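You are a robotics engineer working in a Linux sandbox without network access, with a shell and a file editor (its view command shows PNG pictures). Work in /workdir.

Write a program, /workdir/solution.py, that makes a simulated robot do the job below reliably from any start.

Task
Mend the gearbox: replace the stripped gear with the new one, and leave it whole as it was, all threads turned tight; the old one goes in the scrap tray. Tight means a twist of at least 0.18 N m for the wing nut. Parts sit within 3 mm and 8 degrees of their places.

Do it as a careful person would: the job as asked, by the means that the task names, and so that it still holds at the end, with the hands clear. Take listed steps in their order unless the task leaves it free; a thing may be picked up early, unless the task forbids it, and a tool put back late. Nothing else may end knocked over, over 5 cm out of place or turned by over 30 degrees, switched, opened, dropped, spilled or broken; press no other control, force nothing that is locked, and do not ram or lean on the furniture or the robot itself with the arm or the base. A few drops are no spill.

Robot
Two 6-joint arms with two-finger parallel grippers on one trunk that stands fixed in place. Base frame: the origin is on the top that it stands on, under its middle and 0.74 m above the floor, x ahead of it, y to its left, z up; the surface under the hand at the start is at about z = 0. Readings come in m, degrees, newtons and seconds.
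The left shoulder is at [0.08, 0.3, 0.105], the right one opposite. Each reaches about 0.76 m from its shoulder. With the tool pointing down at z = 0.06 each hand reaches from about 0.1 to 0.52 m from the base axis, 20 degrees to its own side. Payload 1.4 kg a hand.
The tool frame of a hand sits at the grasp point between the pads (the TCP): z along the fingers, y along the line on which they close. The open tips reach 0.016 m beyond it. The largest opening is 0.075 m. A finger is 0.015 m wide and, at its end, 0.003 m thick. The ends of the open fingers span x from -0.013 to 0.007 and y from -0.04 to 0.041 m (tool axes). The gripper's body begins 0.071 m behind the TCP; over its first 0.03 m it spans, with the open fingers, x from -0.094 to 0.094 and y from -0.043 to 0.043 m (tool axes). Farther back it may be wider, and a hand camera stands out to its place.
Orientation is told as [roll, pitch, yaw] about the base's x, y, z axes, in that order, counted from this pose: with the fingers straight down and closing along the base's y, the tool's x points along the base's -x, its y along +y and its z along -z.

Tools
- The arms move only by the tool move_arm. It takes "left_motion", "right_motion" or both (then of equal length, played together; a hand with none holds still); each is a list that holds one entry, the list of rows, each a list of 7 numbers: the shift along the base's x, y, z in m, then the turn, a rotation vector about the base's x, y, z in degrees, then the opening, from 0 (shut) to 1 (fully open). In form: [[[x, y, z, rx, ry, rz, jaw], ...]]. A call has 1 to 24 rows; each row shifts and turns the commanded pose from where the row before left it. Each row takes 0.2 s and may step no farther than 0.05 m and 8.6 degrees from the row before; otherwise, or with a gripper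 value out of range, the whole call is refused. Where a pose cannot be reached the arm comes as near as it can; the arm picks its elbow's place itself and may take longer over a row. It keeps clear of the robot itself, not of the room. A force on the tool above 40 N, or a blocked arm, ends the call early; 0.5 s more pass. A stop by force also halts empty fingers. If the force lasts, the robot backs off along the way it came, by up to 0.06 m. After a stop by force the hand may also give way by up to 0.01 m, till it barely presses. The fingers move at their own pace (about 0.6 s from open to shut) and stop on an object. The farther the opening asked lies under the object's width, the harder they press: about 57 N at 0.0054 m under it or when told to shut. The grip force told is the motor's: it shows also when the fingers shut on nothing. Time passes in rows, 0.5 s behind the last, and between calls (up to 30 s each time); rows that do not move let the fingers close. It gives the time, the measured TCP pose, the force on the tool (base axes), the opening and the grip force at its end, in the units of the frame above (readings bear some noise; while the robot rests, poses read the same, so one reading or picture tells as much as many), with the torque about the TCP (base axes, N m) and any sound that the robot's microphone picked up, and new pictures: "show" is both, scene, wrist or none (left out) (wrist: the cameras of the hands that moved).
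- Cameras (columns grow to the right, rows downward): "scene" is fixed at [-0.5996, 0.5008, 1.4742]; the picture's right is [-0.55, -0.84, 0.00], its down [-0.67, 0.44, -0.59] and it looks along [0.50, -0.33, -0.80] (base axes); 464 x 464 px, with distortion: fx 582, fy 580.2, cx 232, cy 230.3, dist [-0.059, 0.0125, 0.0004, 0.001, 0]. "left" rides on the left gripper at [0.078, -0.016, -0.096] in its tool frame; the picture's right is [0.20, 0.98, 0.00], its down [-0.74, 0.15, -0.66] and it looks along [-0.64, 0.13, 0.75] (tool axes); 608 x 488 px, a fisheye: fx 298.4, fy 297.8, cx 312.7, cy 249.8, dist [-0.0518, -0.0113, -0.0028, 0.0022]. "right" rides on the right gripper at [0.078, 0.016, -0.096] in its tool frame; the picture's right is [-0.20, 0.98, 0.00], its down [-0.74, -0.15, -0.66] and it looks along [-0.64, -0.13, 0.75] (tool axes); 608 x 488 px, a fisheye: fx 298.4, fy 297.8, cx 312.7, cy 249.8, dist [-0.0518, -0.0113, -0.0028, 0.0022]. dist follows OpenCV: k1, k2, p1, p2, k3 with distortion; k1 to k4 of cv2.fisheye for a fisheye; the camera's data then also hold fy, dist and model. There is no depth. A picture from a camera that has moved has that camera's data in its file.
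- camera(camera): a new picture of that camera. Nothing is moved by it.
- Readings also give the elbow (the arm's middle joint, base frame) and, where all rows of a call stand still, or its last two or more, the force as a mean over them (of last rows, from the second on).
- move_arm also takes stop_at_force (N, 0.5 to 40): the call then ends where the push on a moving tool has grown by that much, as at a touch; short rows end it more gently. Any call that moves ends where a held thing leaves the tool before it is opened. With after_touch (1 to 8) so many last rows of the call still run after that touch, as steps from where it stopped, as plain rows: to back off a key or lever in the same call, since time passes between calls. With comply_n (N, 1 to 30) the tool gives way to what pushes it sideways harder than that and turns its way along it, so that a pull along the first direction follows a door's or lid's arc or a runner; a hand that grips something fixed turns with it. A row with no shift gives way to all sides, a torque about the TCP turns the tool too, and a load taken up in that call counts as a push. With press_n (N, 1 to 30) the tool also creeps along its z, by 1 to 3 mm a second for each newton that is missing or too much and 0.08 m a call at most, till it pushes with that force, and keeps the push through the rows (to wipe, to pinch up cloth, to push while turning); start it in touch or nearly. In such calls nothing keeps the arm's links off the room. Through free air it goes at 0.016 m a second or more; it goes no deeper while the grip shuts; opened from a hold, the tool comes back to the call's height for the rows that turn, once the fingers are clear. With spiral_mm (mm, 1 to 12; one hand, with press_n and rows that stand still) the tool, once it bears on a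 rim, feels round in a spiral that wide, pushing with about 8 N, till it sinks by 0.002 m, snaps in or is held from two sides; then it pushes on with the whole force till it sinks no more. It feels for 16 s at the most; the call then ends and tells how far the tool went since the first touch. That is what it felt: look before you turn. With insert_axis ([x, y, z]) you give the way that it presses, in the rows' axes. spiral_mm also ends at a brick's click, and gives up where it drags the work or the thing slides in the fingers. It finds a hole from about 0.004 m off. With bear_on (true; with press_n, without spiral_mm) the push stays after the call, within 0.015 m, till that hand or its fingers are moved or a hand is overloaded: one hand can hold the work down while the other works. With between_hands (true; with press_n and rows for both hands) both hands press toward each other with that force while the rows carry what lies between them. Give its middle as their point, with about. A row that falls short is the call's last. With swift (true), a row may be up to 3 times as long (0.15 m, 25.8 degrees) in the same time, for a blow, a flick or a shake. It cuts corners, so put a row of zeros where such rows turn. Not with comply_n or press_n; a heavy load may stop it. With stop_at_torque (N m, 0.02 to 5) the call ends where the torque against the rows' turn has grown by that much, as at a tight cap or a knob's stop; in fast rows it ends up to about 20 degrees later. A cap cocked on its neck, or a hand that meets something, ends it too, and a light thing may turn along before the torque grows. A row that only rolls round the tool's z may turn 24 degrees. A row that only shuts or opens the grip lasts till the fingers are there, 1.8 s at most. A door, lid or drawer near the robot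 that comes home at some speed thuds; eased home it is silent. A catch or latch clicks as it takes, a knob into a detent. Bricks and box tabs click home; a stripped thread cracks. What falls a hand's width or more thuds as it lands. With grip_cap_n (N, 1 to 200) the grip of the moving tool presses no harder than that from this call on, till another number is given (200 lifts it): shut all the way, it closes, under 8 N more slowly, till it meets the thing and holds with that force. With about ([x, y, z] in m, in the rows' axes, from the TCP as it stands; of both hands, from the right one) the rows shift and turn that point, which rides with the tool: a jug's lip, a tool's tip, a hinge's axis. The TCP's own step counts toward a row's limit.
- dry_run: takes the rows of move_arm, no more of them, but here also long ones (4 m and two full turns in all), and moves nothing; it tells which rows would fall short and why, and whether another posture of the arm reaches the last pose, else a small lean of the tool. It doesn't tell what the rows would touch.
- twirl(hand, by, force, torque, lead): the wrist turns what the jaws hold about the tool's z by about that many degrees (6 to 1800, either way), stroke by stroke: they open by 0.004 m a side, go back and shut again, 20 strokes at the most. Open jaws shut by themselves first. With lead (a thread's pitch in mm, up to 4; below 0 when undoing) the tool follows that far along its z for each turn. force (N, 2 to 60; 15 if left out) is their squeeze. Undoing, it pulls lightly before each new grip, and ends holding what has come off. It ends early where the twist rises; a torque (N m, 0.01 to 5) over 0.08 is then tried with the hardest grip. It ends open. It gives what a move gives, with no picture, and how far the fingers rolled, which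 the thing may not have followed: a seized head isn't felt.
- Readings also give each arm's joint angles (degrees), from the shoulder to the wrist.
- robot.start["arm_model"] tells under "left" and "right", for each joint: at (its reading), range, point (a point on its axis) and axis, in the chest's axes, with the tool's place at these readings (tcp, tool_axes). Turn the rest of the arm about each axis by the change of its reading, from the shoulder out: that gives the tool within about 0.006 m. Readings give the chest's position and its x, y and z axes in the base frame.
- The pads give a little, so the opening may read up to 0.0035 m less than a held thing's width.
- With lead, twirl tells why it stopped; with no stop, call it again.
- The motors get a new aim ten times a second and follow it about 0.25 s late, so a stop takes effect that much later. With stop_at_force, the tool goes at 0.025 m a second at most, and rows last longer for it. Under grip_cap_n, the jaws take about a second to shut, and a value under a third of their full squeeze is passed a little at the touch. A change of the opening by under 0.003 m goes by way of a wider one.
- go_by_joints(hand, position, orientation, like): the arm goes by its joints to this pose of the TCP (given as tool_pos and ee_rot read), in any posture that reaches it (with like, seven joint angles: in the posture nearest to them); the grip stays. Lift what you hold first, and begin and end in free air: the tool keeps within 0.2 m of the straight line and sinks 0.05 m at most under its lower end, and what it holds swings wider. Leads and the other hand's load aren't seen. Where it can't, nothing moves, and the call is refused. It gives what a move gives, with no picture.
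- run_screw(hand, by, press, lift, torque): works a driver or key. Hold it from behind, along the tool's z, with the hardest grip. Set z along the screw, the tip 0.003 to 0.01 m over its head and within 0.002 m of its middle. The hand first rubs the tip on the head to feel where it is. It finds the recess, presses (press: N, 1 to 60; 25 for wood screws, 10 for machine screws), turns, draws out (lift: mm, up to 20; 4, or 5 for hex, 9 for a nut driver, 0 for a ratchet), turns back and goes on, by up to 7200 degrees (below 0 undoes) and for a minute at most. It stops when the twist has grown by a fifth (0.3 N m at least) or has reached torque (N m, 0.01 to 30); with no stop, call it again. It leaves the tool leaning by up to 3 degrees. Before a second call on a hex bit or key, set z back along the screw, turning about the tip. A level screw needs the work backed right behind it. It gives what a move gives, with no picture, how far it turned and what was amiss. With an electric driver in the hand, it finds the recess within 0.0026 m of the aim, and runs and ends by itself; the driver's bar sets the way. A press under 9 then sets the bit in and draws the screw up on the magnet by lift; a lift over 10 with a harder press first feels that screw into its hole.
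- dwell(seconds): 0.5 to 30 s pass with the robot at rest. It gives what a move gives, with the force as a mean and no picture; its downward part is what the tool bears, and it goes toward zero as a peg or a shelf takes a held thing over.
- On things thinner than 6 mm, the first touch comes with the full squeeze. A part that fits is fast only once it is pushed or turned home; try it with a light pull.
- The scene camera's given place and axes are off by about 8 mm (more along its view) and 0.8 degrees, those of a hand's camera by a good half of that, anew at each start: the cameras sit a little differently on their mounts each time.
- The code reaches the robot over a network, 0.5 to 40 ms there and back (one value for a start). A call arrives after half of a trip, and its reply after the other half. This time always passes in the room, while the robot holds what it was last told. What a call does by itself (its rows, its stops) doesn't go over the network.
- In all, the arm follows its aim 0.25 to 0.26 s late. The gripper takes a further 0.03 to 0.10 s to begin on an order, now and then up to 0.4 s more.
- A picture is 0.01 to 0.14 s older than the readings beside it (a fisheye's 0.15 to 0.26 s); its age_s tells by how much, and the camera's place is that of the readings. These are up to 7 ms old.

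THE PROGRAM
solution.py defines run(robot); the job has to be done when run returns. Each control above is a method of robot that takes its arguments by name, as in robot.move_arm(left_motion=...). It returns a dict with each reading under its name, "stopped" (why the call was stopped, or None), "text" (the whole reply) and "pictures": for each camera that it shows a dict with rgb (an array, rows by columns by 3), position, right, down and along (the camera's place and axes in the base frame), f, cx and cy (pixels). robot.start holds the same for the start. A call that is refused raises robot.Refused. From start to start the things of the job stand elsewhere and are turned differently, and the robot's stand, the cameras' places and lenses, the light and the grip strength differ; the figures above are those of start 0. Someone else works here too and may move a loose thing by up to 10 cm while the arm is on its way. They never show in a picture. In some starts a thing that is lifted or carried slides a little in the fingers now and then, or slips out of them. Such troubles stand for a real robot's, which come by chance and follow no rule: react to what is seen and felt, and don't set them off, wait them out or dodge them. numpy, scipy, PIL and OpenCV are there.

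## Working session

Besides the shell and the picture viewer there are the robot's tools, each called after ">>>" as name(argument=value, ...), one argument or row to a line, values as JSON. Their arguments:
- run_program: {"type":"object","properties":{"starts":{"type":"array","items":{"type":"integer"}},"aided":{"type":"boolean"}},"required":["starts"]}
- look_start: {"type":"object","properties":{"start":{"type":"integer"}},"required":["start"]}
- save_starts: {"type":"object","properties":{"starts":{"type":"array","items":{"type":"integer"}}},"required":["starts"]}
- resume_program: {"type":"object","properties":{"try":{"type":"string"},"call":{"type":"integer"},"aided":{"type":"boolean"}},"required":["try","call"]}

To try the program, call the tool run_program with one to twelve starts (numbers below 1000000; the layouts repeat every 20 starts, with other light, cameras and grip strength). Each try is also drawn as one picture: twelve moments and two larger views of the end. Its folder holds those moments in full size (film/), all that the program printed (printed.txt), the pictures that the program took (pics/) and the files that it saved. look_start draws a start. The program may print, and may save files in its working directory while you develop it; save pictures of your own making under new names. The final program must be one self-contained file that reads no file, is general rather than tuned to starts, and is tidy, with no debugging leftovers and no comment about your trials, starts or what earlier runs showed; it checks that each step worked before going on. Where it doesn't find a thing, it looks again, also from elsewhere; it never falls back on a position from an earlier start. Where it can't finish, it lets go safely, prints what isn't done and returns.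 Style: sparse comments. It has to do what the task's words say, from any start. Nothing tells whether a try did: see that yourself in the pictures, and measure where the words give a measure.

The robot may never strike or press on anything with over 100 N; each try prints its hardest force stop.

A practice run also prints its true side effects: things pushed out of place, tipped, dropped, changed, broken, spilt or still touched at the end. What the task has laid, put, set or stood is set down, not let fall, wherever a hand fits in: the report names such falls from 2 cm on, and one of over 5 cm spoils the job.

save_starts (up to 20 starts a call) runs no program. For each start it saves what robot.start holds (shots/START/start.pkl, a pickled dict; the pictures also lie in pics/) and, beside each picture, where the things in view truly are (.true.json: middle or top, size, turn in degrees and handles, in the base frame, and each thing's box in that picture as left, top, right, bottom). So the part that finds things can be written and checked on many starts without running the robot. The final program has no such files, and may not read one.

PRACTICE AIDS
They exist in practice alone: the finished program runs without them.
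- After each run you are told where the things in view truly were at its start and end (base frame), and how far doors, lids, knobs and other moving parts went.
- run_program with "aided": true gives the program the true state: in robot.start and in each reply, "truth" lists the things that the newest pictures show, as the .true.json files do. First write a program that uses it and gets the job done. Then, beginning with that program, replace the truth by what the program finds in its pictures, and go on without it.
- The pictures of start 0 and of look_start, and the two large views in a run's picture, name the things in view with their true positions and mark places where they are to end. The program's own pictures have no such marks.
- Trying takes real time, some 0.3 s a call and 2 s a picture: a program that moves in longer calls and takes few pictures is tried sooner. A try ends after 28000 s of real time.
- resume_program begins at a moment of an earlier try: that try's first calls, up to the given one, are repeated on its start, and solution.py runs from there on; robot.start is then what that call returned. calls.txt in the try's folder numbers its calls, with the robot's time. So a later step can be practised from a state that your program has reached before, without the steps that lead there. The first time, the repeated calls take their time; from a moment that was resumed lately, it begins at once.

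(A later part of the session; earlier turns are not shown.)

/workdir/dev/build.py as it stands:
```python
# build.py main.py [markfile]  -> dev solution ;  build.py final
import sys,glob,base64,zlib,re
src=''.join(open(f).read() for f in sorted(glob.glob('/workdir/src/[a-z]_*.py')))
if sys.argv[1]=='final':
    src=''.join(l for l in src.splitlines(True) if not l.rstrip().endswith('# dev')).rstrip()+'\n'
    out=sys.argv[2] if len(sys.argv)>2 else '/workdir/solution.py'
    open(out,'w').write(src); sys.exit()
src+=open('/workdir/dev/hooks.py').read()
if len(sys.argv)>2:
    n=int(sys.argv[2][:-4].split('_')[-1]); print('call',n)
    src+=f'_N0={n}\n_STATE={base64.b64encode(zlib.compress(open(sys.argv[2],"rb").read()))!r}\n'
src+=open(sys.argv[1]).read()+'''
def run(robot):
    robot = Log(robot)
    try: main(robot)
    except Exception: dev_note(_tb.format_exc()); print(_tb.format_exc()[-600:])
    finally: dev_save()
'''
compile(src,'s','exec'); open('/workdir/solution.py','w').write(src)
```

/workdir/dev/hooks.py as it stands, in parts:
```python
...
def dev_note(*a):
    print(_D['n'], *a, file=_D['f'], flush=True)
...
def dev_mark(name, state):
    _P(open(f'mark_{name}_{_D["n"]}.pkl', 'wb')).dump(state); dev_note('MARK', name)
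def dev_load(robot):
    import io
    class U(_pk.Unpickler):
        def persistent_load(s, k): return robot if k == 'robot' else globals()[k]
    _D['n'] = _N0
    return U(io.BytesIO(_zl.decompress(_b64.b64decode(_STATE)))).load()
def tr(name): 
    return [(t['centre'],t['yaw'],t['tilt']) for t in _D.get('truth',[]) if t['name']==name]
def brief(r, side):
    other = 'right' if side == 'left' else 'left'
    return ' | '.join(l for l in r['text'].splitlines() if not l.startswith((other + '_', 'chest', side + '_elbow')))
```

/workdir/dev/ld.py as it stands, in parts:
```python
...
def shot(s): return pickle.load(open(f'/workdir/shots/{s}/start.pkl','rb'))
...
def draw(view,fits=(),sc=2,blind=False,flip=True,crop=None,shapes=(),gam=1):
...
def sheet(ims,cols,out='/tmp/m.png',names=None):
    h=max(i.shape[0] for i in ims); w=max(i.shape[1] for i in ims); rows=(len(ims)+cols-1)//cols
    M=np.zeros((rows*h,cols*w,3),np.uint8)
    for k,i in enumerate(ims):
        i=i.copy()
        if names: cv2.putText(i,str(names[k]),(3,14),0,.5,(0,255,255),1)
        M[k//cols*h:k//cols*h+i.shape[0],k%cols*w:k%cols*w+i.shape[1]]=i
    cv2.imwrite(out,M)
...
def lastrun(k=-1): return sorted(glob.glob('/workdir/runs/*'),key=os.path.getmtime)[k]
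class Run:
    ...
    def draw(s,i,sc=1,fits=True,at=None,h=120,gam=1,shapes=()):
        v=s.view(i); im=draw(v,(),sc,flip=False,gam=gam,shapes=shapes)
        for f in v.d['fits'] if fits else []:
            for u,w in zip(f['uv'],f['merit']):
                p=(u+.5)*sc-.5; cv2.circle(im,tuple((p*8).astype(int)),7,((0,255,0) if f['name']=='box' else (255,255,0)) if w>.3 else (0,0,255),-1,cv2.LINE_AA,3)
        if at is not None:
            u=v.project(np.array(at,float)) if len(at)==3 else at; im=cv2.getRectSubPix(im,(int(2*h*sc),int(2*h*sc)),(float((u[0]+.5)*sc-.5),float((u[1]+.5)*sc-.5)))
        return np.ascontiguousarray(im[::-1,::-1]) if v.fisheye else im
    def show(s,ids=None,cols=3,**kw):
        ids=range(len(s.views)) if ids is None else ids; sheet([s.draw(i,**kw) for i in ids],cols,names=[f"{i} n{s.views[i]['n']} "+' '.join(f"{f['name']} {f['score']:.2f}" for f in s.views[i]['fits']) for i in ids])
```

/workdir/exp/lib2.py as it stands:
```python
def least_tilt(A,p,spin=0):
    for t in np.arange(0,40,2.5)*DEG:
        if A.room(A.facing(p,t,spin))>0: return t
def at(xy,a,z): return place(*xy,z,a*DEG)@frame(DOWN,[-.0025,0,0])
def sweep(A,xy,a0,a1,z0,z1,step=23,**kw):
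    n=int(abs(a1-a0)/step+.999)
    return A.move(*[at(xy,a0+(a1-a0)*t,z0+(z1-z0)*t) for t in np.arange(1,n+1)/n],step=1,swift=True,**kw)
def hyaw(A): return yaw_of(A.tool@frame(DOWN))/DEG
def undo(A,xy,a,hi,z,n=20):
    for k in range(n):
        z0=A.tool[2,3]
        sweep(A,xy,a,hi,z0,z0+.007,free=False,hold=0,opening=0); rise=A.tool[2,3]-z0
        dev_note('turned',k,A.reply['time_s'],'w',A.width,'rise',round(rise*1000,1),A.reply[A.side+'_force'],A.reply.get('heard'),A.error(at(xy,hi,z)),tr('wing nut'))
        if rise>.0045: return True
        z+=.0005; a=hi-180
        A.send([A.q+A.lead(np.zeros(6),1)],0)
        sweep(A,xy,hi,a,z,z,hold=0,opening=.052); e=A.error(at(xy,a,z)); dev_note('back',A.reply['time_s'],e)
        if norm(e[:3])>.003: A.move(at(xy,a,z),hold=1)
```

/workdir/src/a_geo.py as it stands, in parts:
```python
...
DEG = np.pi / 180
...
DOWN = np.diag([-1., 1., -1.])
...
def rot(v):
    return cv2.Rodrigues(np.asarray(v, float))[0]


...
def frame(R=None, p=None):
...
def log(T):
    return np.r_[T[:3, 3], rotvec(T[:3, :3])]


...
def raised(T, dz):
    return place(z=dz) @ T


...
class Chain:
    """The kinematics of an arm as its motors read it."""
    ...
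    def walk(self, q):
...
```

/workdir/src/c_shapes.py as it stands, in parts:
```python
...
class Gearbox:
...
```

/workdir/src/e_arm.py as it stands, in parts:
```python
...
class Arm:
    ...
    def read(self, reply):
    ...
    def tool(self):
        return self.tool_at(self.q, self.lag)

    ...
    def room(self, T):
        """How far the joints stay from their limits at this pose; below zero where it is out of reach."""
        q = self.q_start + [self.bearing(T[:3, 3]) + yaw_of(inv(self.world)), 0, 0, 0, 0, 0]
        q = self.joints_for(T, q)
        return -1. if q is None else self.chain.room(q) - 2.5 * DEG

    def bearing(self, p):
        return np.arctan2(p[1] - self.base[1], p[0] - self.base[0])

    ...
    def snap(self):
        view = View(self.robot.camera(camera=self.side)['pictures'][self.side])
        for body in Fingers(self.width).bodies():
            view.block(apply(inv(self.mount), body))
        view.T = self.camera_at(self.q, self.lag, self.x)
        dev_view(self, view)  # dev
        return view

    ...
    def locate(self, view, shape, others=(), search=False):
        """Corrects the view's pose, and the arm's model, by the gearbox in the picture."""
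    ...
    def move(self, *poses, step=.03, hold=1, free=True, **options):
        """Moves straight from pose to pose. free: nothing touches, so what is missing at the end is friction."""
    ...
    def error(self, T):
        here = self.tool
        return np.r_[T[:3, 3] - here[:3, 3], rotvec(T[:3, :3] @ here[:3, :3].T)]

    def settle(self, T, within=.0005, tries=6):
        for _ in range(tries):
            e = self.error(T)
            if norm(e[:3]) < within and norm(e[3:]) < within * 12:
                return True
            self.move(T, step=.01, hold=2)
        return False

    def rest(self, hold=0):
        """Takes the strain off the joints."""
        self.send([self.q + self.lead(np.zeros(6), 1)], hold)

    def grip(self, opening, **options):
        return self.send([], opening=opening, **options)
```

View /tmp/m.png

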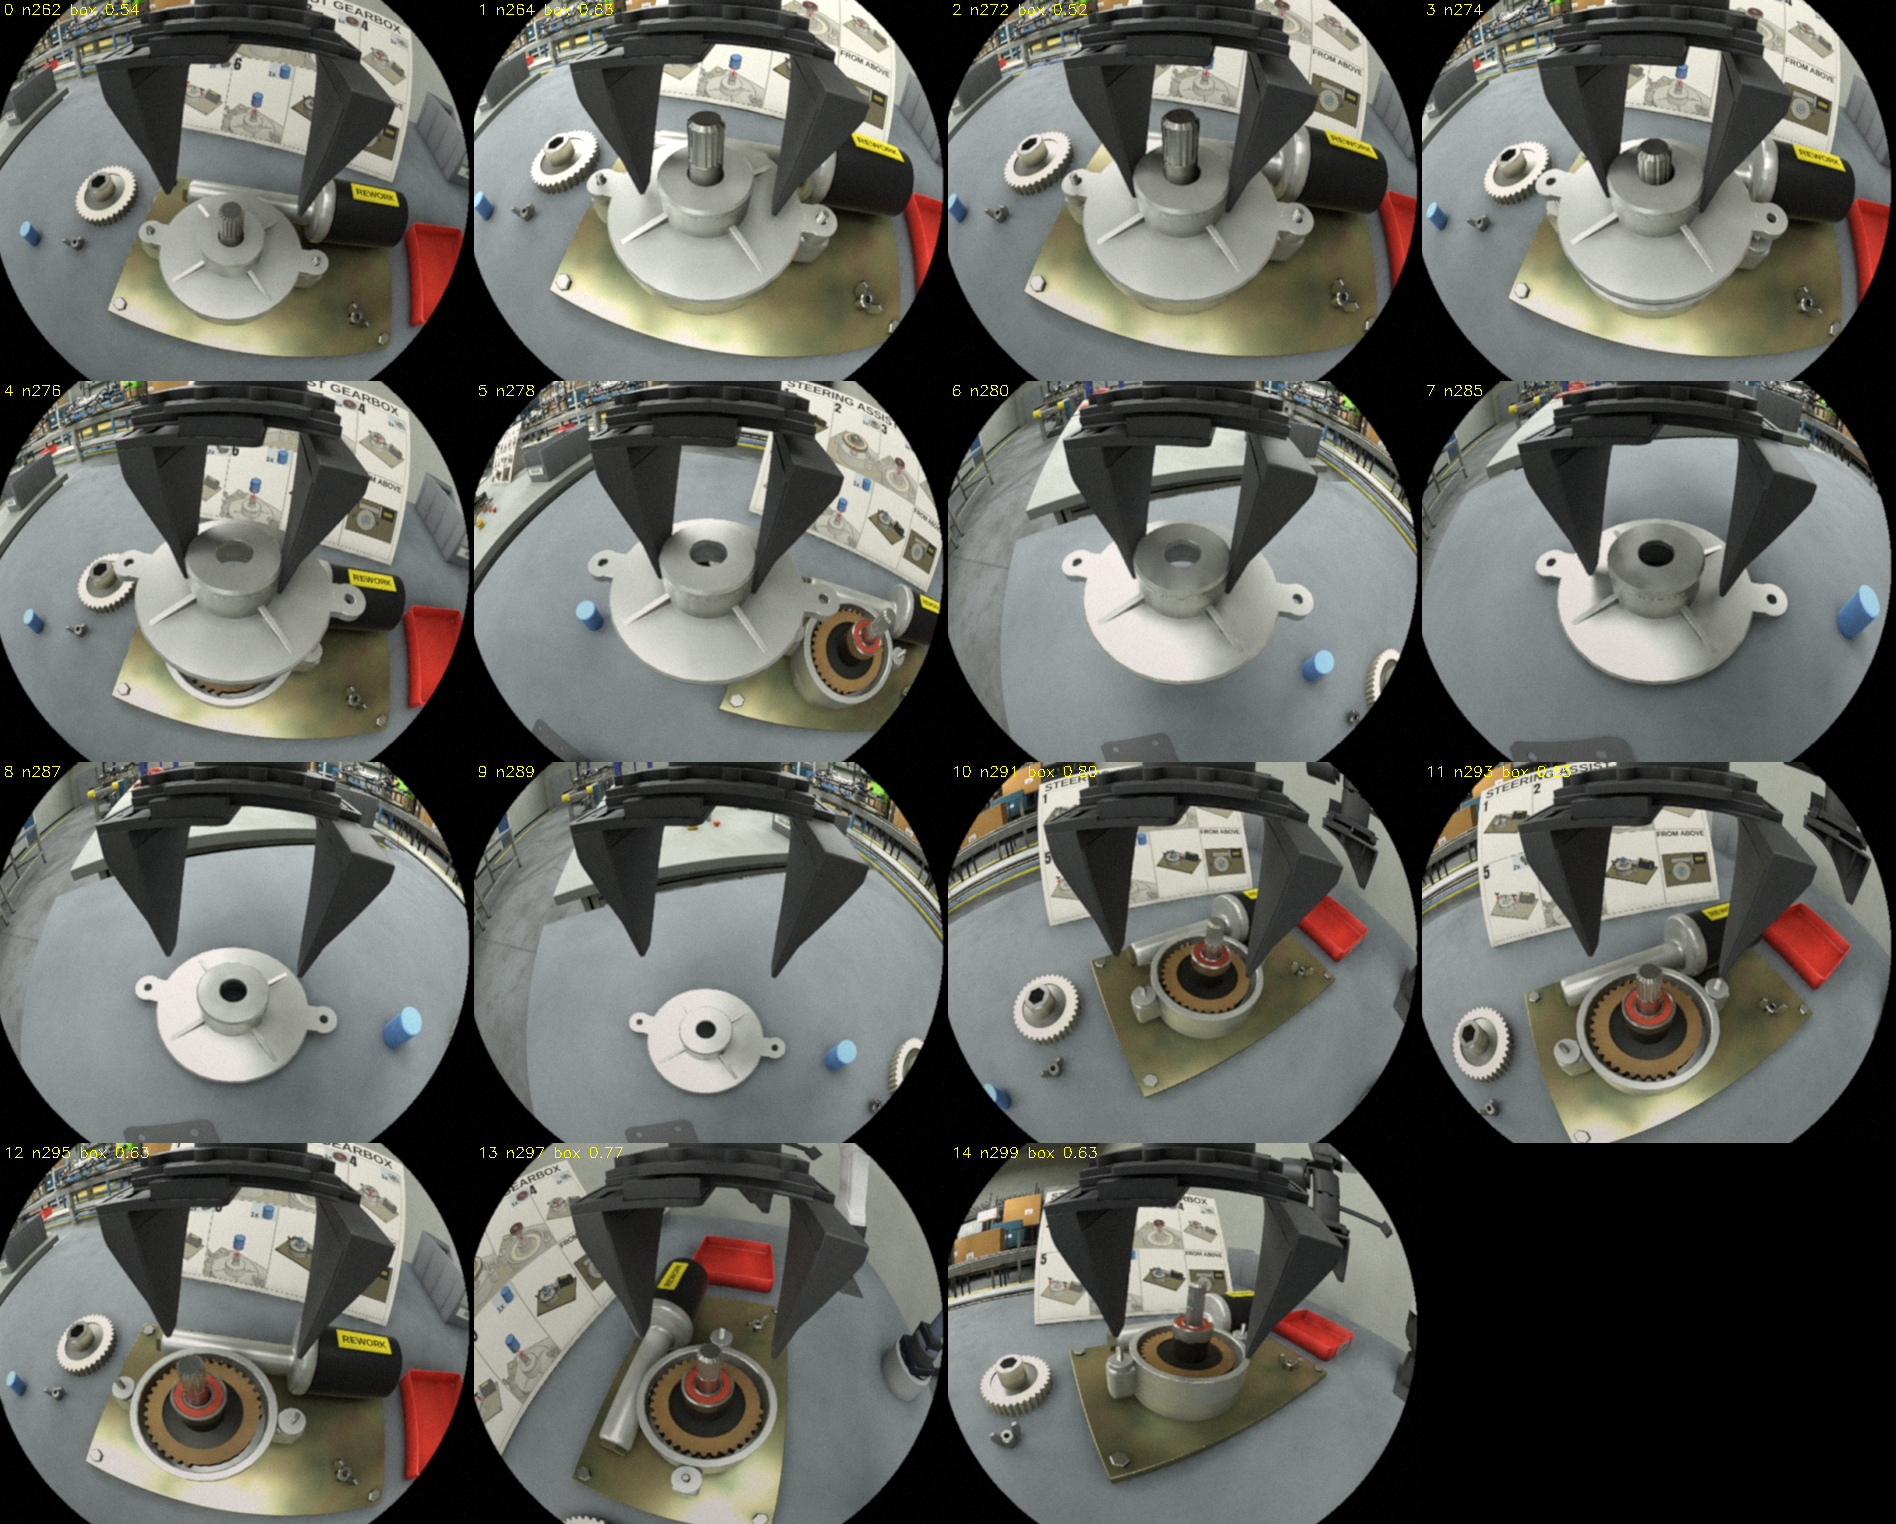

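```bash
cd /workdir; cat >> exp/lib2.py <<'E'
def hand(p,yaw,t): return frame(rot([0,0,yaw*DEG])@rot([0,-t*DEG,0])@DOWN,p)
E
cat exp/lib2.py > exp/e7.py; cat >> exp/e7.py <<'E'
def main(robot):
    arms=dev_load(robot); A=arms['left']; box=Gearbox(cover=False,cap=False)
    T=hand([0,0,.086],-39,0)
    A.move(raised(T,.06),opening=.06); A.move(T,step=.01); A.locate(A.snap(),box); A.settle(T,.001); A.rest(); A.grip(0); dev_note(brief(A.reply,'left')); A.locate(A.snap(),box)
    A.move(raised(T,.06),step=.008,free=False); dev_note(brief(A.reply,'left'),A.error(raised(T,.06))); A.locate(A.snap(),box); dev_note(tr('shaft bearing'))
    P=hand([.06,.33,.086-.069],20,0)
    A.move(raised(P,.12)); A.snap();A.move(raised(P,.02),hold=2)
    A.move(raised(P,-.005),step=.004,hold=2,free=False); dev_note(brief(A.reply,'left'),A.tool[2,3]); A.rest(); A.grip(.075); A.snap()
    A.move(raised(P,.04),step=.01); A.snap(); dev_note(tr('shaft bearing'))
    A.move(raised(P,.11)); A.snap()
    for p,yaw,t in [([.06,.193,.1],0,0),([.06,.193,.07],40,10),([.03,.193,.13],-40,0)]:
        A.move(hand(p,yaw,t)); A.locate(A.snap(),box)
    A.move(hand([0,.25,.15],0,0))
    A=arms['right']; b=A.bearing([0,0])/DEG
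    t=next(t for t in np.arange(0,40,2.5) if A.room(hand([0,0,.165],b,t))>0); dev_note('tilt',t,b)
    T=hand([0,0,.066],b,t)
    A.move(raised(T,.095),opening=.06); A.locate(A.snap(),box); A.move(T,step=.012); A.locate(A.snap(),box); A.settle(T,.001); A.rest(); A.grip(0); dev_note(brief(A.reply,'right')); A.locate(A.snap(),box)
    A.move(raised(T,.03),step=.005,free=False); dev_note(brief(A.reply,'right'),A.error(raised(T,.03)),tr('stripped gear')); A.snap()
    A.move(raised(T,.1),step=.008,free=False); dev_note(brief(A.reply,'right'),A.error(raised(T,.1)),tr('stripped gear')); A.snap()
    P=hand([.01,-.32,.066-.033+.004],17,t)
    A.move(raised(P,.125)); A.snap(); A.move(raised(P,.02),hold=2); A.snap()
    A.move(raised(P,-.005),step=.004,hold=2,free=False); dev_note(brief(A.reply,'right'),A.tool[2,3]); A.rest(); A.grip(.06)
    A.move(raised(P,.08),step=.02); A.snap(); dev_note(tr('stripped gear'))
    A.move(hand([-.04,-.08,.16],50,15)); A.locate(A.snap(),box); A.move(hand([-.03,-.3,.15],10,5))
    A=arms['left']
    for p,yaw,t in [([-.04,.06,.16],-39,5),([0,0,.15],-39,5),([.02,-.02,.14],0,0),([0,0,.15],-90,5),([-.07,.06,.12],-39,25),([.03,-.03,.15],-39,8)]:
        A.move(hand(p,yaw,t)); A.locate(A.snap(),box)
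    A.move(hand([0,.15,.15],0,0))
    dev_mark('bare',arms)
E
python dev/build.py exp/e7.py runs/011_start2/mark_open_300.pkl
```

```text
call 300
```

>>> resume_program(
  try="011_start2",
  call=300,
  aided=true,
)

```text
start 2: the program ran to its end; ended at 501 s after 70 calls; force stops 0; side effects: none; picture: runs/012_start2/film.png
truly, at the start (base frame, m): new gear middle [0.371, 0.293, 0.018], turned 7.0 degrees; gearbox cover middle [0.31, 0.1, 0.072], turned -90.0 degrees; wing nut middle [0.31, 0.173, 0.073], turned -90.0 degrees; wing nut middle [0.31, 0.027, 0.073], turned -90.0 degrees; spline cap middle [0.31, 0.1, 0.108], turned -90.0 degrees; scrap tray top [0.32, -0.22, 0.004], turned -90.0 degrees; scrap tray middle [0.32, -0.22, 0.015], turned -90.0 degrees; parts bin middle [0.665, -0.43, 0.063], turned -88.0 degrees; leaflet middle [0.617, 0.052, 0.133], turned -98.0 degrees
truly, at the end (base frame, m): new gear middle [0.371, 0.293, 0.018], turned 7.0 degrees; shaft bearing middle [0.366, 0.43, 0.006], turned -33.0 degrees; gearbox cover middle [0.136, 0.478, 0.016], turned -30.0 degrees; wing nut middle [0.286, 0.299, 0.01], turned -65.0 degrees; wing nut middle [0.269, -0.041, 0.02], turned -140.0 degrees; spline cap middle [0.26, 0.395, 0.016], turned -28.0 degrees; stripped gear middle [0.318, -0.222, 0.022], turned -129.0 degrees; scrap tray top [0.32, -0.22, 0.004], turned -90.0 degrees; scrap tray middle [0.32, -0.22, 0.015], turned -90.0 degrees; leaflet middle [0.617, 0.052, 0.133], turned -98.0 degrees
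```

```bash
cd /workdir; D=$(ls -td runs/* | head -1); echo $D; grep -v ' move \| view ' $D/dev.txt | sed 's/left_//g;s/right_//g; s/| joint angles[^|]*|[^|[]*\[[^]]*\]//' | cut -c1-500; python -c "
exec(open('dev/ld.py').read())
R=Run(lastrun()); R.show(None,6,sc=1,fits=False,at=(305,200),h=160)"
```

```text
runs/012_start2
303 fit box 0.73 191 [-0.22 -0.51 -0.04 -0.09 -0.04  0.  ]
307 time_s: 423.8 | tool_pos: [0.3051, 0.0882, 0.0842] | ee_rot: [-1.4, -3.5, -38.5] | force: [-0.6, 0.9, 0.1] | mean force: [-0.75, 0.76, -0.16] | moment: [-0.04, -0.01, -0.01] | width: 0.0383 | grasp_force: 55.8 
308 fit box 0.71 201 [-0.26  0.04 -0.19  0.02  0.   -0.  ]
309 time_s: 426.3 | tool_pos: [0.3062, 0.0915, 0.145] | ee_rot: [-1.4, -3.3, -38.7] | force: [-4.6, 2.2, -3.5] | moment: [-0.01, -0.03, 0.02] | width: 0.0383 | grasp_force: 56.5  [-0.0002 -0.0001 -0.0008  0.0016  0.0027  0.0001]
310 fit box 0.66 259 [-0.8   0.34  0.24  0.01  0.12  0.12]
310 [([0.31, 0.101, 0.136], -91.0, 0)]
314 time_s: 433.6 | tool_pos: [0.3678, 0.4355, 0.0158] | ee_rot: [0.3, -3.5, 20.3] | force: [1.2, 3.1, 8.1] | mean force: [0.27, 2.66, 8.13] | moment: [-0.19, -0.02, -0.02] | width: 0.0383 | grasp_force: 56.0  0.021694708786270056
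319 [([0.366, 0.43, 0.006], -33.0, 0)]
323 fit box 0.74 117 [ 1.13 -0.25  0.43  0.01 -0.15  0.06]
325 fit box 0.51 45 [ 0.24  0.67 -0.22  0.1  -0.01  0.08]
327 fit box 0.72 253 [ 0.27 -0.04  0.56 -0.09 -0.16 -0.09]
328 tilt 20.0 56.09223773685191
330 fit box 0.62 169 [-1.35  0.12  0.74 -0.1   0.16  0.14]
332 fit box 0.46 131 [-1.3  -0.84  0.42 -0.23  0.06  0.08]
340 time_s: 463.4 | tool_pos: [0.3094, 0.1004, 0.0718] | ee_rot: [1.5, -20.0, 55.1] | force: [-0.4, -1.7, 1.6] | mean force: [0.01, -0.52, 2.13] | moment: [0.06, 0.04, 0.04] | width: 0.0376 | grasp_force: 55.7 
341 fit box 0.43 129 [-0.18  0.1   0.09 -0.02  0.02  0.08]
342 time_s: 465.5 | tool_pos: [0.3118, 0.0995, 0.075] | ee_rot: [1.4, -18.1, 55.8] | force: [-5.1, -5.9, -8.5] | moment: [0.11, -0.07, -0.1] | width: 0.0376 | grasp_force: 56.7  [-0.0025 -0.0034  0.0243  0.0121 -0.0118 -0.003 ] [([0.31, 0.1, 0.054], -90.0, 2)]
344 time_s: 468.7 | tool_pos: [0.3101, 0.0968, 0.1488] | ee_rot: [1.3, -16.2, 55.7] | force: [-5.1, -6.9, -8.1] | moment: [0.09, -0.02, 0.01] | width: 0.0376 | grasp_force: 56.2  [ 0.0014  0.0022  0.0208  0.056  -0.0343 -0.0079] [([0.309, 0.098, 0.128], -90.0, 4)]
350 time_s: 475.4 | tool_pos: [0.3182, -0.2207, 0.0362] | ee_rot: [0.4, -18.3, 16.5] | force: [-0.2, -1.2, 14.4] | mean force: [0.05, -1.36, 15.0] | moment: [0.18, 0.42, -0.06] | width: 0.0376 | grasp_force: 55.7  0.03844436256541314
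354 [([0.318, -0.222, 0.022], -129.0, 0)]
356 fit box 0.8 286 [-0.32  0.24 -0.27 -0.04  0.01  0.04]
359 fit box 0.78 213 [ 0.86 -0.05  0.06  0.04 -0.12  0.  ]
361 fit box 0.66 268 [ 1.53 -1.26 -0.17 -0.2  -0.28 -0.01]
363 fit box 0.67 326 [-0.14 -0.88  0.05 -0.13 -0.06  0.14]
365 fit box 0.76 269 [ 0.62 -0.04 -0.34 -0.12 -0.01  0.19]
367 fit box 0.62 250 [ 0.87  0.8   0.13  0.05 -0.    0.19]
369 fit box 0.48 189 [-2.71  1.47 -1.21  0.37  0.47 -0.14]
370 MARK bare
370 real 225 sim 501.2
```

View /tmp/m.png

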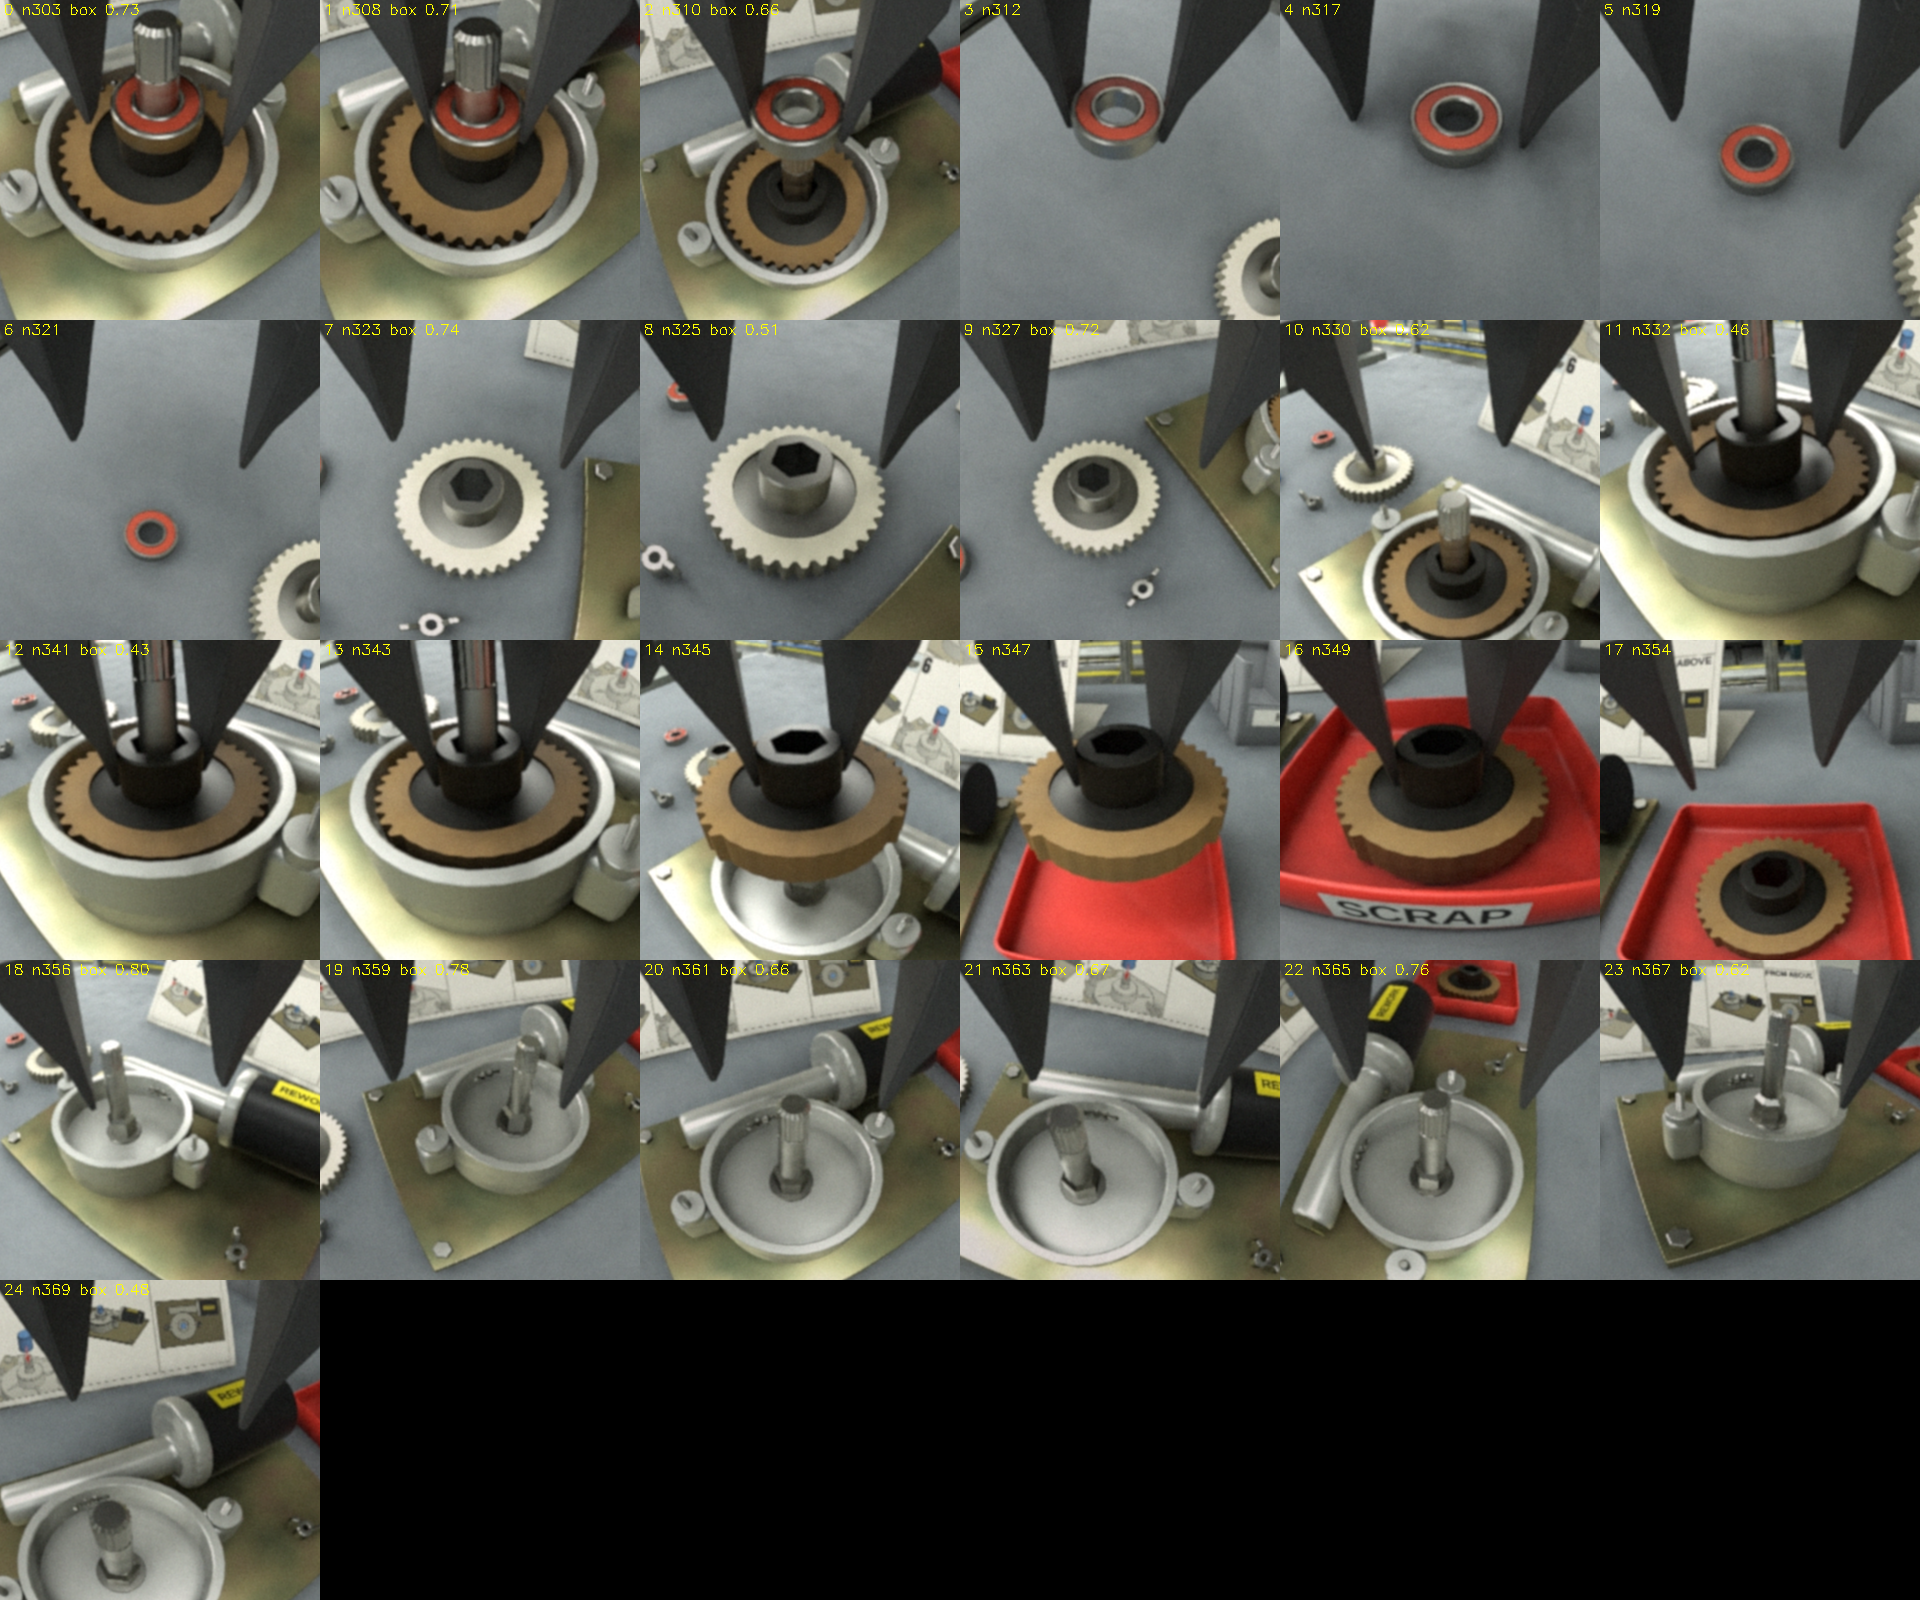

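```bash
cd /workdir; python -c "
exec(open('dev/ld.py').read())
R=Run('012_start2'); R2=Run('011_start2')
sheet([R.draw(i,sc=4,fits=False,at=a,h=58,gam=.9) for i,a in [(18,(0,0,.07)),(20,(0,0,.06)),(21,(0,0,.06)),(23,(0,0,.075)),(0,(0,0,.095)),(2,(0,0,.14)),(8,(.061,.193,.025)),(14,(0,0,.14))]]+[R2.draw(i,sc=4,fits=False,at=a,h=58,gam=.9) for i,a in [(1,(0,0,.1)),(1,(-.02,-.04,.065)),(4,(0,-.06,.135)),(12,(0,-.06,.06))]],4)"; grep -A1 '^34[2-9] move' runs/012_start2/dev.txt | grep move | cut -c1-250;  grep '^27[3-9] move' runs/011_start2/dev.txt | cut -c1-250
```

```text
342 move 6 [-0.0783  0.3505 -3.6742  3.3667 -0.0252 -0.1854] [-0.381   1.7208 -0.5551  0.5709  0.1804 -0.8873] [ 0.0362 -1.8474 -2.0518  2.5357  0.2187  0.1179] [-0.0025 -0.0034  0.0243  0.0121 -0.0118 -0.003 ]
344 move 12 [ -0.0396   4.5028 -13.92     9.1673   0.0476   0.0161] [-0.1086  1.7208 -0.5551  0.5709  0.1804 -0.0812] [-0.0402 -2.4597  0.116  -0.9684  0.0571  0.3074] [ 0.0014  0.0022  0.0208  0.056  -0.0343 -0.0079]
346 move 11 [-16.1362  -7.8771   6.7212   0.3354  -1.7912  -5.0476] [-0.381  -1.104   1.8778  0.5709 -0.5378 -0.8873] [ 0.1328 -0.522  -1.7334 -0.9198 -0.2007  0.2892] [ 0.01    0.0051  0.0119  0.0233 -0.0575 -0.0015]
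348 move 4 [  0.3709   1.437   15.108  -19.239   -0.1102   0.5481] [ 0.1876  1.6308  1.5778 -2.2197 -0.6583  0.777 ] [ 0.1491 -1.5254 -1.6445  0.2918  0.0639 -0.258 ] [ 0.0087  0.0034  0.0149  0.0112 -0.0502  0.0107]
273 move 6 [-0.0528 -0.1914 -2.0896  2.2489 -0.0333 -0.0431] [-0.031  -0.3231 -2.0359  1.0112  0.1152 -0.2004] [-0.0687 -0.5002 -0.305   0.4312 -0.2481 -0.0911] [-0.0009  0.0003  0.0045 -0.0073 -0.0017 -0.0005]
275 move 8 [-0.1085  0.5714 -6.1087  5.4739 -0.1008 -0.1169] [-0.2274  1.4126 -2.0359  1.0112 -0.3513 -0.8093] [-0.0743 -0.4378 -0.39    0.7458 -0.2647  0.1745] [-0.0027  0.0013  0.0047 -0.0037  0.0039  0.0059]
277 move 6 [-14.8654  -8.5865   8.6637   0.1587   0.1892  -9.7843] [-0.2274 -0.3231 -0.0872  1.0112  0.5816 -0.8093] [-0.4482 -0.3391  0.238  -0.1946 -0.5818 -0.2291] [-0.      0.0007  0.0003 -0.0128 -0.0043  0.0057]
279 move 10 [-22.7944   7.4848  -5.3599  -2.4028   0.1972  -7.7445] [-0.4963  1.3516 -1.993  -0.3057  0.2816 -0.9467] [ 0.2862 -0.4392 -0.4883  0.9741 -0.2941  0.3866] [ 0.001  -0.0043  0.0042 -0.006  -0.0037  0.0019]
```

View /tmp/m.png

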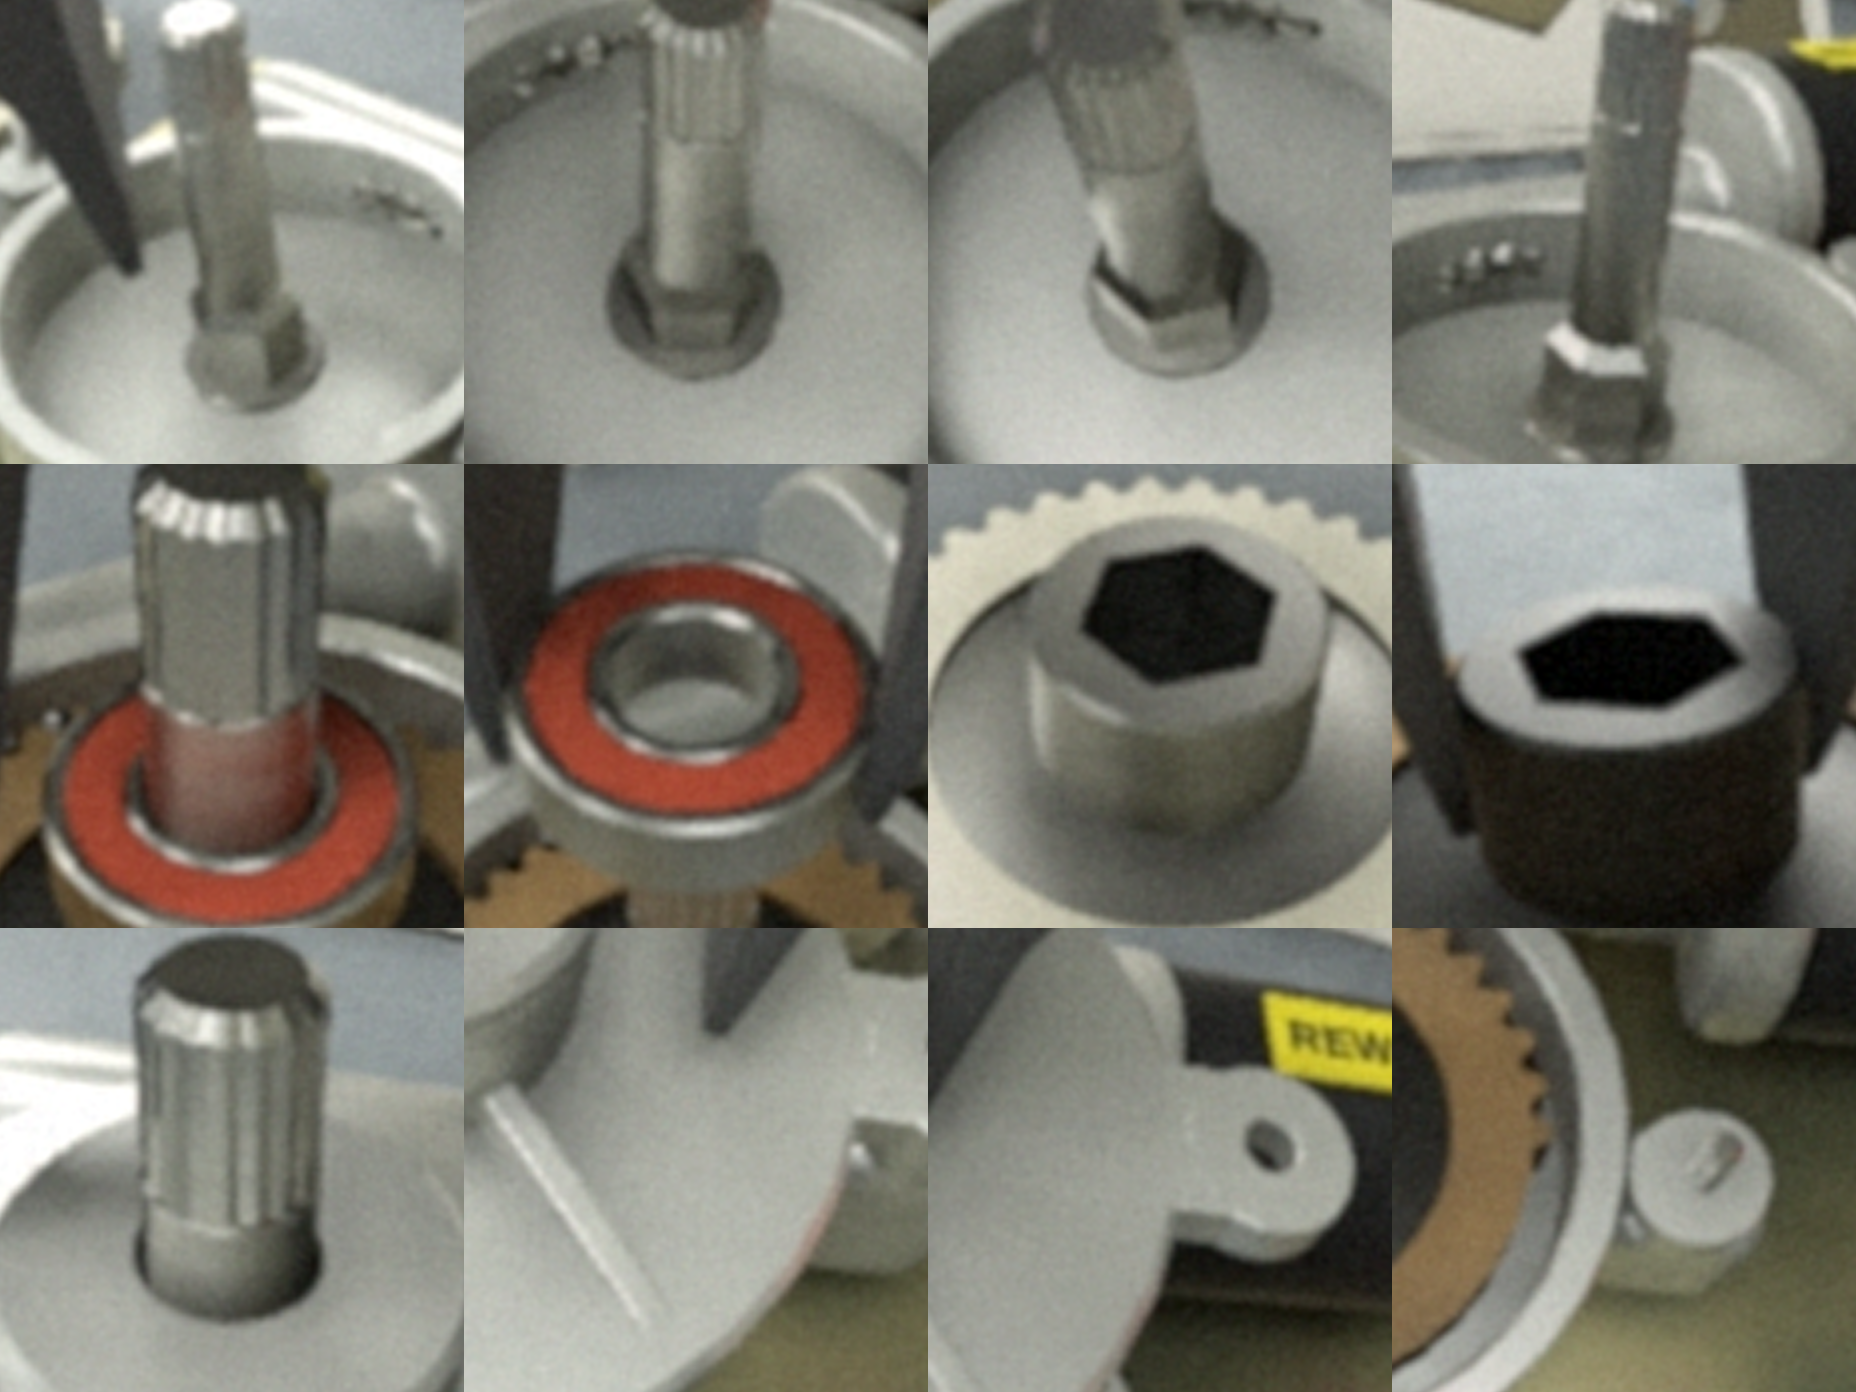

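```bash
cd /workdir; cat > /tmp/f.py <<'E'
exec(open('dev/ld.py').read())
import re
st=shot(2); rows=[]
for run,n0 in [('006_start2',0),('009_start2',143),('011_start2',259),('012_start2',300)]:
    R=Run(run)
    for l in open(R.dir+'/dev.txt'):
        if ' move ' not in l: continue
        n=int(l.split()[0]); a=[np.array(x.split(),float) for x in re.findall(r'\[([^\]]*)\]',l)]
        name,kw,r=R.log[n-n0]; side='left' if 'left_motion' in kw else 'right'; M=kw[side+'_motion'][0]
        hold=sum(1 for x in M[::-1][:3] if not any(x[:6]))
        K=Chain(st,side); q=np.radians(r[side+'_joint angles'])[Chain.JOINTS]; J=K.walk(q)[1]
        rows.append(dict(n=n,side=side,turn=a[0],need=a[1]+a[2],lead=a[1],hold=hold,q=q,Jz=J[2],swift=kw.get('swift'),w=r[side+'_width'],g=r[side+'_grasp_force'],F=J.T@np.r_[r[side+'_force'],r[side+'_moment']]))
pickle.dump(rows,open('/tmp/rows.pkl','wb'))
for side in ['left','right']:
  for j in range(6):
    for s in (1,-1):
        x=[(r['need'][j],r['turn'][j],r['F'][j]) for r in rows if r['side']==side and r['g']<5 and r['hold']>=1 and not r['swift'] and s*r['turn'][j]>.06 and s*(r['turn'][j]-(r['need'][j]-r['lead'][j]))>.05]
        x=np.array(x); big=np.abs(x[:,1])>2
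        print(side,j+1,s,'big n',big.sum(),x[big,0].mean().round(2) if big.any() else '',x[big,0].std().round(2) if big.any() else '','small n',(~big).sum(),x[~big,0].mean().round(2),x[~big,0].std().round(2),'tau',x[:,2].mean().round(2),x[:,2].std().round(2))
F0=np.array([.35,.7,.95,.75,.55,.55])
for r in rows:
    if r['g']>5 and r['n'] in (273,275,277,279,281,342,344,346,348,309,311,313): print(r['n'],r['w'],(r['need']-np.sign(r['turn'])*F0)[1:4],r['Jz'][1:4],r['turn'][1:4],((r['need']-np.sign(r['turn'])*F0)/r['Jz'])[1:4])
E
python /tmp/f.py 2>&1 | grep -v Warn
```

```text
  if r['g']>5 and r['n'] in (273,275,277,279,281,342,344,346,348,309,311,313): print(r['n'],r['w'],(r['need']-np.sign(r['turn'])*F0)[1:4],r['Jz'][1:4],r['turn'][1:4],((r['need']-np.sign(r['turn'])*F0)/r['Jz'])[1:4])
left 1 1 big n 16 0.19 0.15 small n 14 0.27 0.19 tau -0.16 0.16
left 1 -1 big n 10 -0.45 0.23 small n 10 -0.46 0.12 tau 0.12 0.13
left 2 1 big n 14 1.27 0.35 small n 10 0.84 0.27 tau 0.35 0.46
left 2 -1 big n 8 -0.61 0.29 small n 21 -0.64 0.28 tau 0.02 0.49
left 3 1 big n 13 0.18 0.42 small n 9 0.41 0.4 tau -1.15 0.49
left 3 -1 big n 25 -1.78 0.49 small n 7 -1.3 0.32 tau 1.24 0.61
left 4 1 big n 17 1.21 0.4 small n 16 0.68 0.27 tau 0.3 0.73
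left 4 -1 big n 11 -0.44 0.31 small n 11 -0.21 0.4 tau -0.16 0.8
left 5 1 big n 4 0.77 0.05 small n 17 0.59 0.13 tau -0.02 0.13
left 5 -1 big n 2 -0.73 0.01 small n 19 -0.43 0.2 tau 0.08 0.13
left 6 1 big n 18 0.64 0.23 small n 18 0.33 0.2 tau -0.05 0.08
left 6 -1 big n 14 -0.91 0.25 small n 11 -0.57 0.18 tau 0.01 0.08
right 1 1 big n 6 0.12 0.06 small n 10 0.33 0.13 tau -0.17 0.27
right 1 -1 big n 4 -0.32 0.09 small n 7 -0.26 0.13 tau 0.16 0.21
right 2 1 big n 6 1.25 0.3 small n 6 1.28 0.41 tau 0.83 0.37
right 2 -1 big n 5 -0.93 0.38 small n 14 -1.41 0.2 tau -0.24 0.66
right 3 1 big n 6 0.93 0.38 small n 11 0.9 0.58 tau -1.77 0.76
right 3 -1 big n 8 -1.25 0.61 small n 6 -1.05 0.28 tau 1.74 0.58
right 4 1 big n 11 0.91 0.3 small n 5 0.73 0.33 tau 0.94 0.98
right 4 -1 big n 4 -0.96 0.41 small n 16 -0.6 0.34 tau -0.4 1.32
right 5 1 big n 2 0.56 0.04 small n 8 0.45 0.25 tau -0.06 0.12
right 5 -1 big n 1 -0.66 0.0 small n 8 -0.48 0.16 tau 0.09 0.1
right 6 1 big n 16 0.49 0.17 small n 8 0.55 0.23 tau -0.03 0.2
right 6 -1 big n 5 -0.79 0.13 small n 8 -0.58 0.27 tau 0.04 0.08
273 0.0505 [-0.1233 -1.3909  0.6924] [-0.3028 -0.2287  0.023 ] [-0.1914 -2.0896  2.2489] [ 0.4072  6.083  30.0705]
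275 0.0505 [ 0.2748 -1.4759  1.007 ] [-0.304  -0.2251  0.0238] [ 0.5714 -6.1087  5.4739] [-0.9039  6.5578 42.379 ]
277 0.0505 [ 0.0378 -0.7992  0.0666] [-0.204  -0.2196  0.0309] [-8.5865  8.6637  0.1587] [-0.1853  3.639   2.1569]
279 0.0505 [ 0.2124 -1.5313  1.4184] [-0.1864 -0.2227  0.0289] [ 7.4848 -5.3599 -2.4028] [-1.1395  6.8765 49.1361]
281 0.0505 [-0.0785 -1.397   1.4576] [-0.1836 -0.2089  0.0297] [  2.2181  14.6231 -16.808 ] [ 0.4275  6.6864 49.153 ]
309 0.0383 [ 0.3711 -0.9464  0.3689] [-0.3026 -0.2202  0.0301] [ 0.4007 -5.6617  5.3302] [-1.2262  4.2986 12.2478]
311 0.0383 [ 0.8118 -1.6883  1.2046] [-0.3154 -0.2207  0.0305] [  8.8307 -10.9167   2.183 ] [-2.5741  7.6481 39.5203]
313 0.0383 [ 0.1861 -1.0313  0.9566] [-0.316  -0.209   0.0317] [  2.7634  13.4045 -15.564 ] [-0.5889  4.9336 30.1355]
342 0.0376 [-0.8266 -1.6569  2.3566] [-0.4526 -0.2854 -0.0333] [ 0.3505 -3.6742  3.3667] [  1.8263   5.8046 -70.7857]
344 0.0376 [-1.4389  0.5109 -1.1475] [-0.4491 -0.2511 -0.0253] [  4.5028 -13.92     9.1673] [ 3.2039 -2.0346 45.4354]
346 0.0376 [-0.926  -0.8056 -1.0989] [-0.2425 -0.2738 -0.0227] [-7.8771  6.7212  0.3354] [ 3.819   2.9423 48.4093]
348 0.0376 [-0.5946 -1.0167 -1.1779] [-0.2454 -0.2648 -0.0274] [  1.437  15.108 -19.239] [ 2.4228  3.8392 43.0562]
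```

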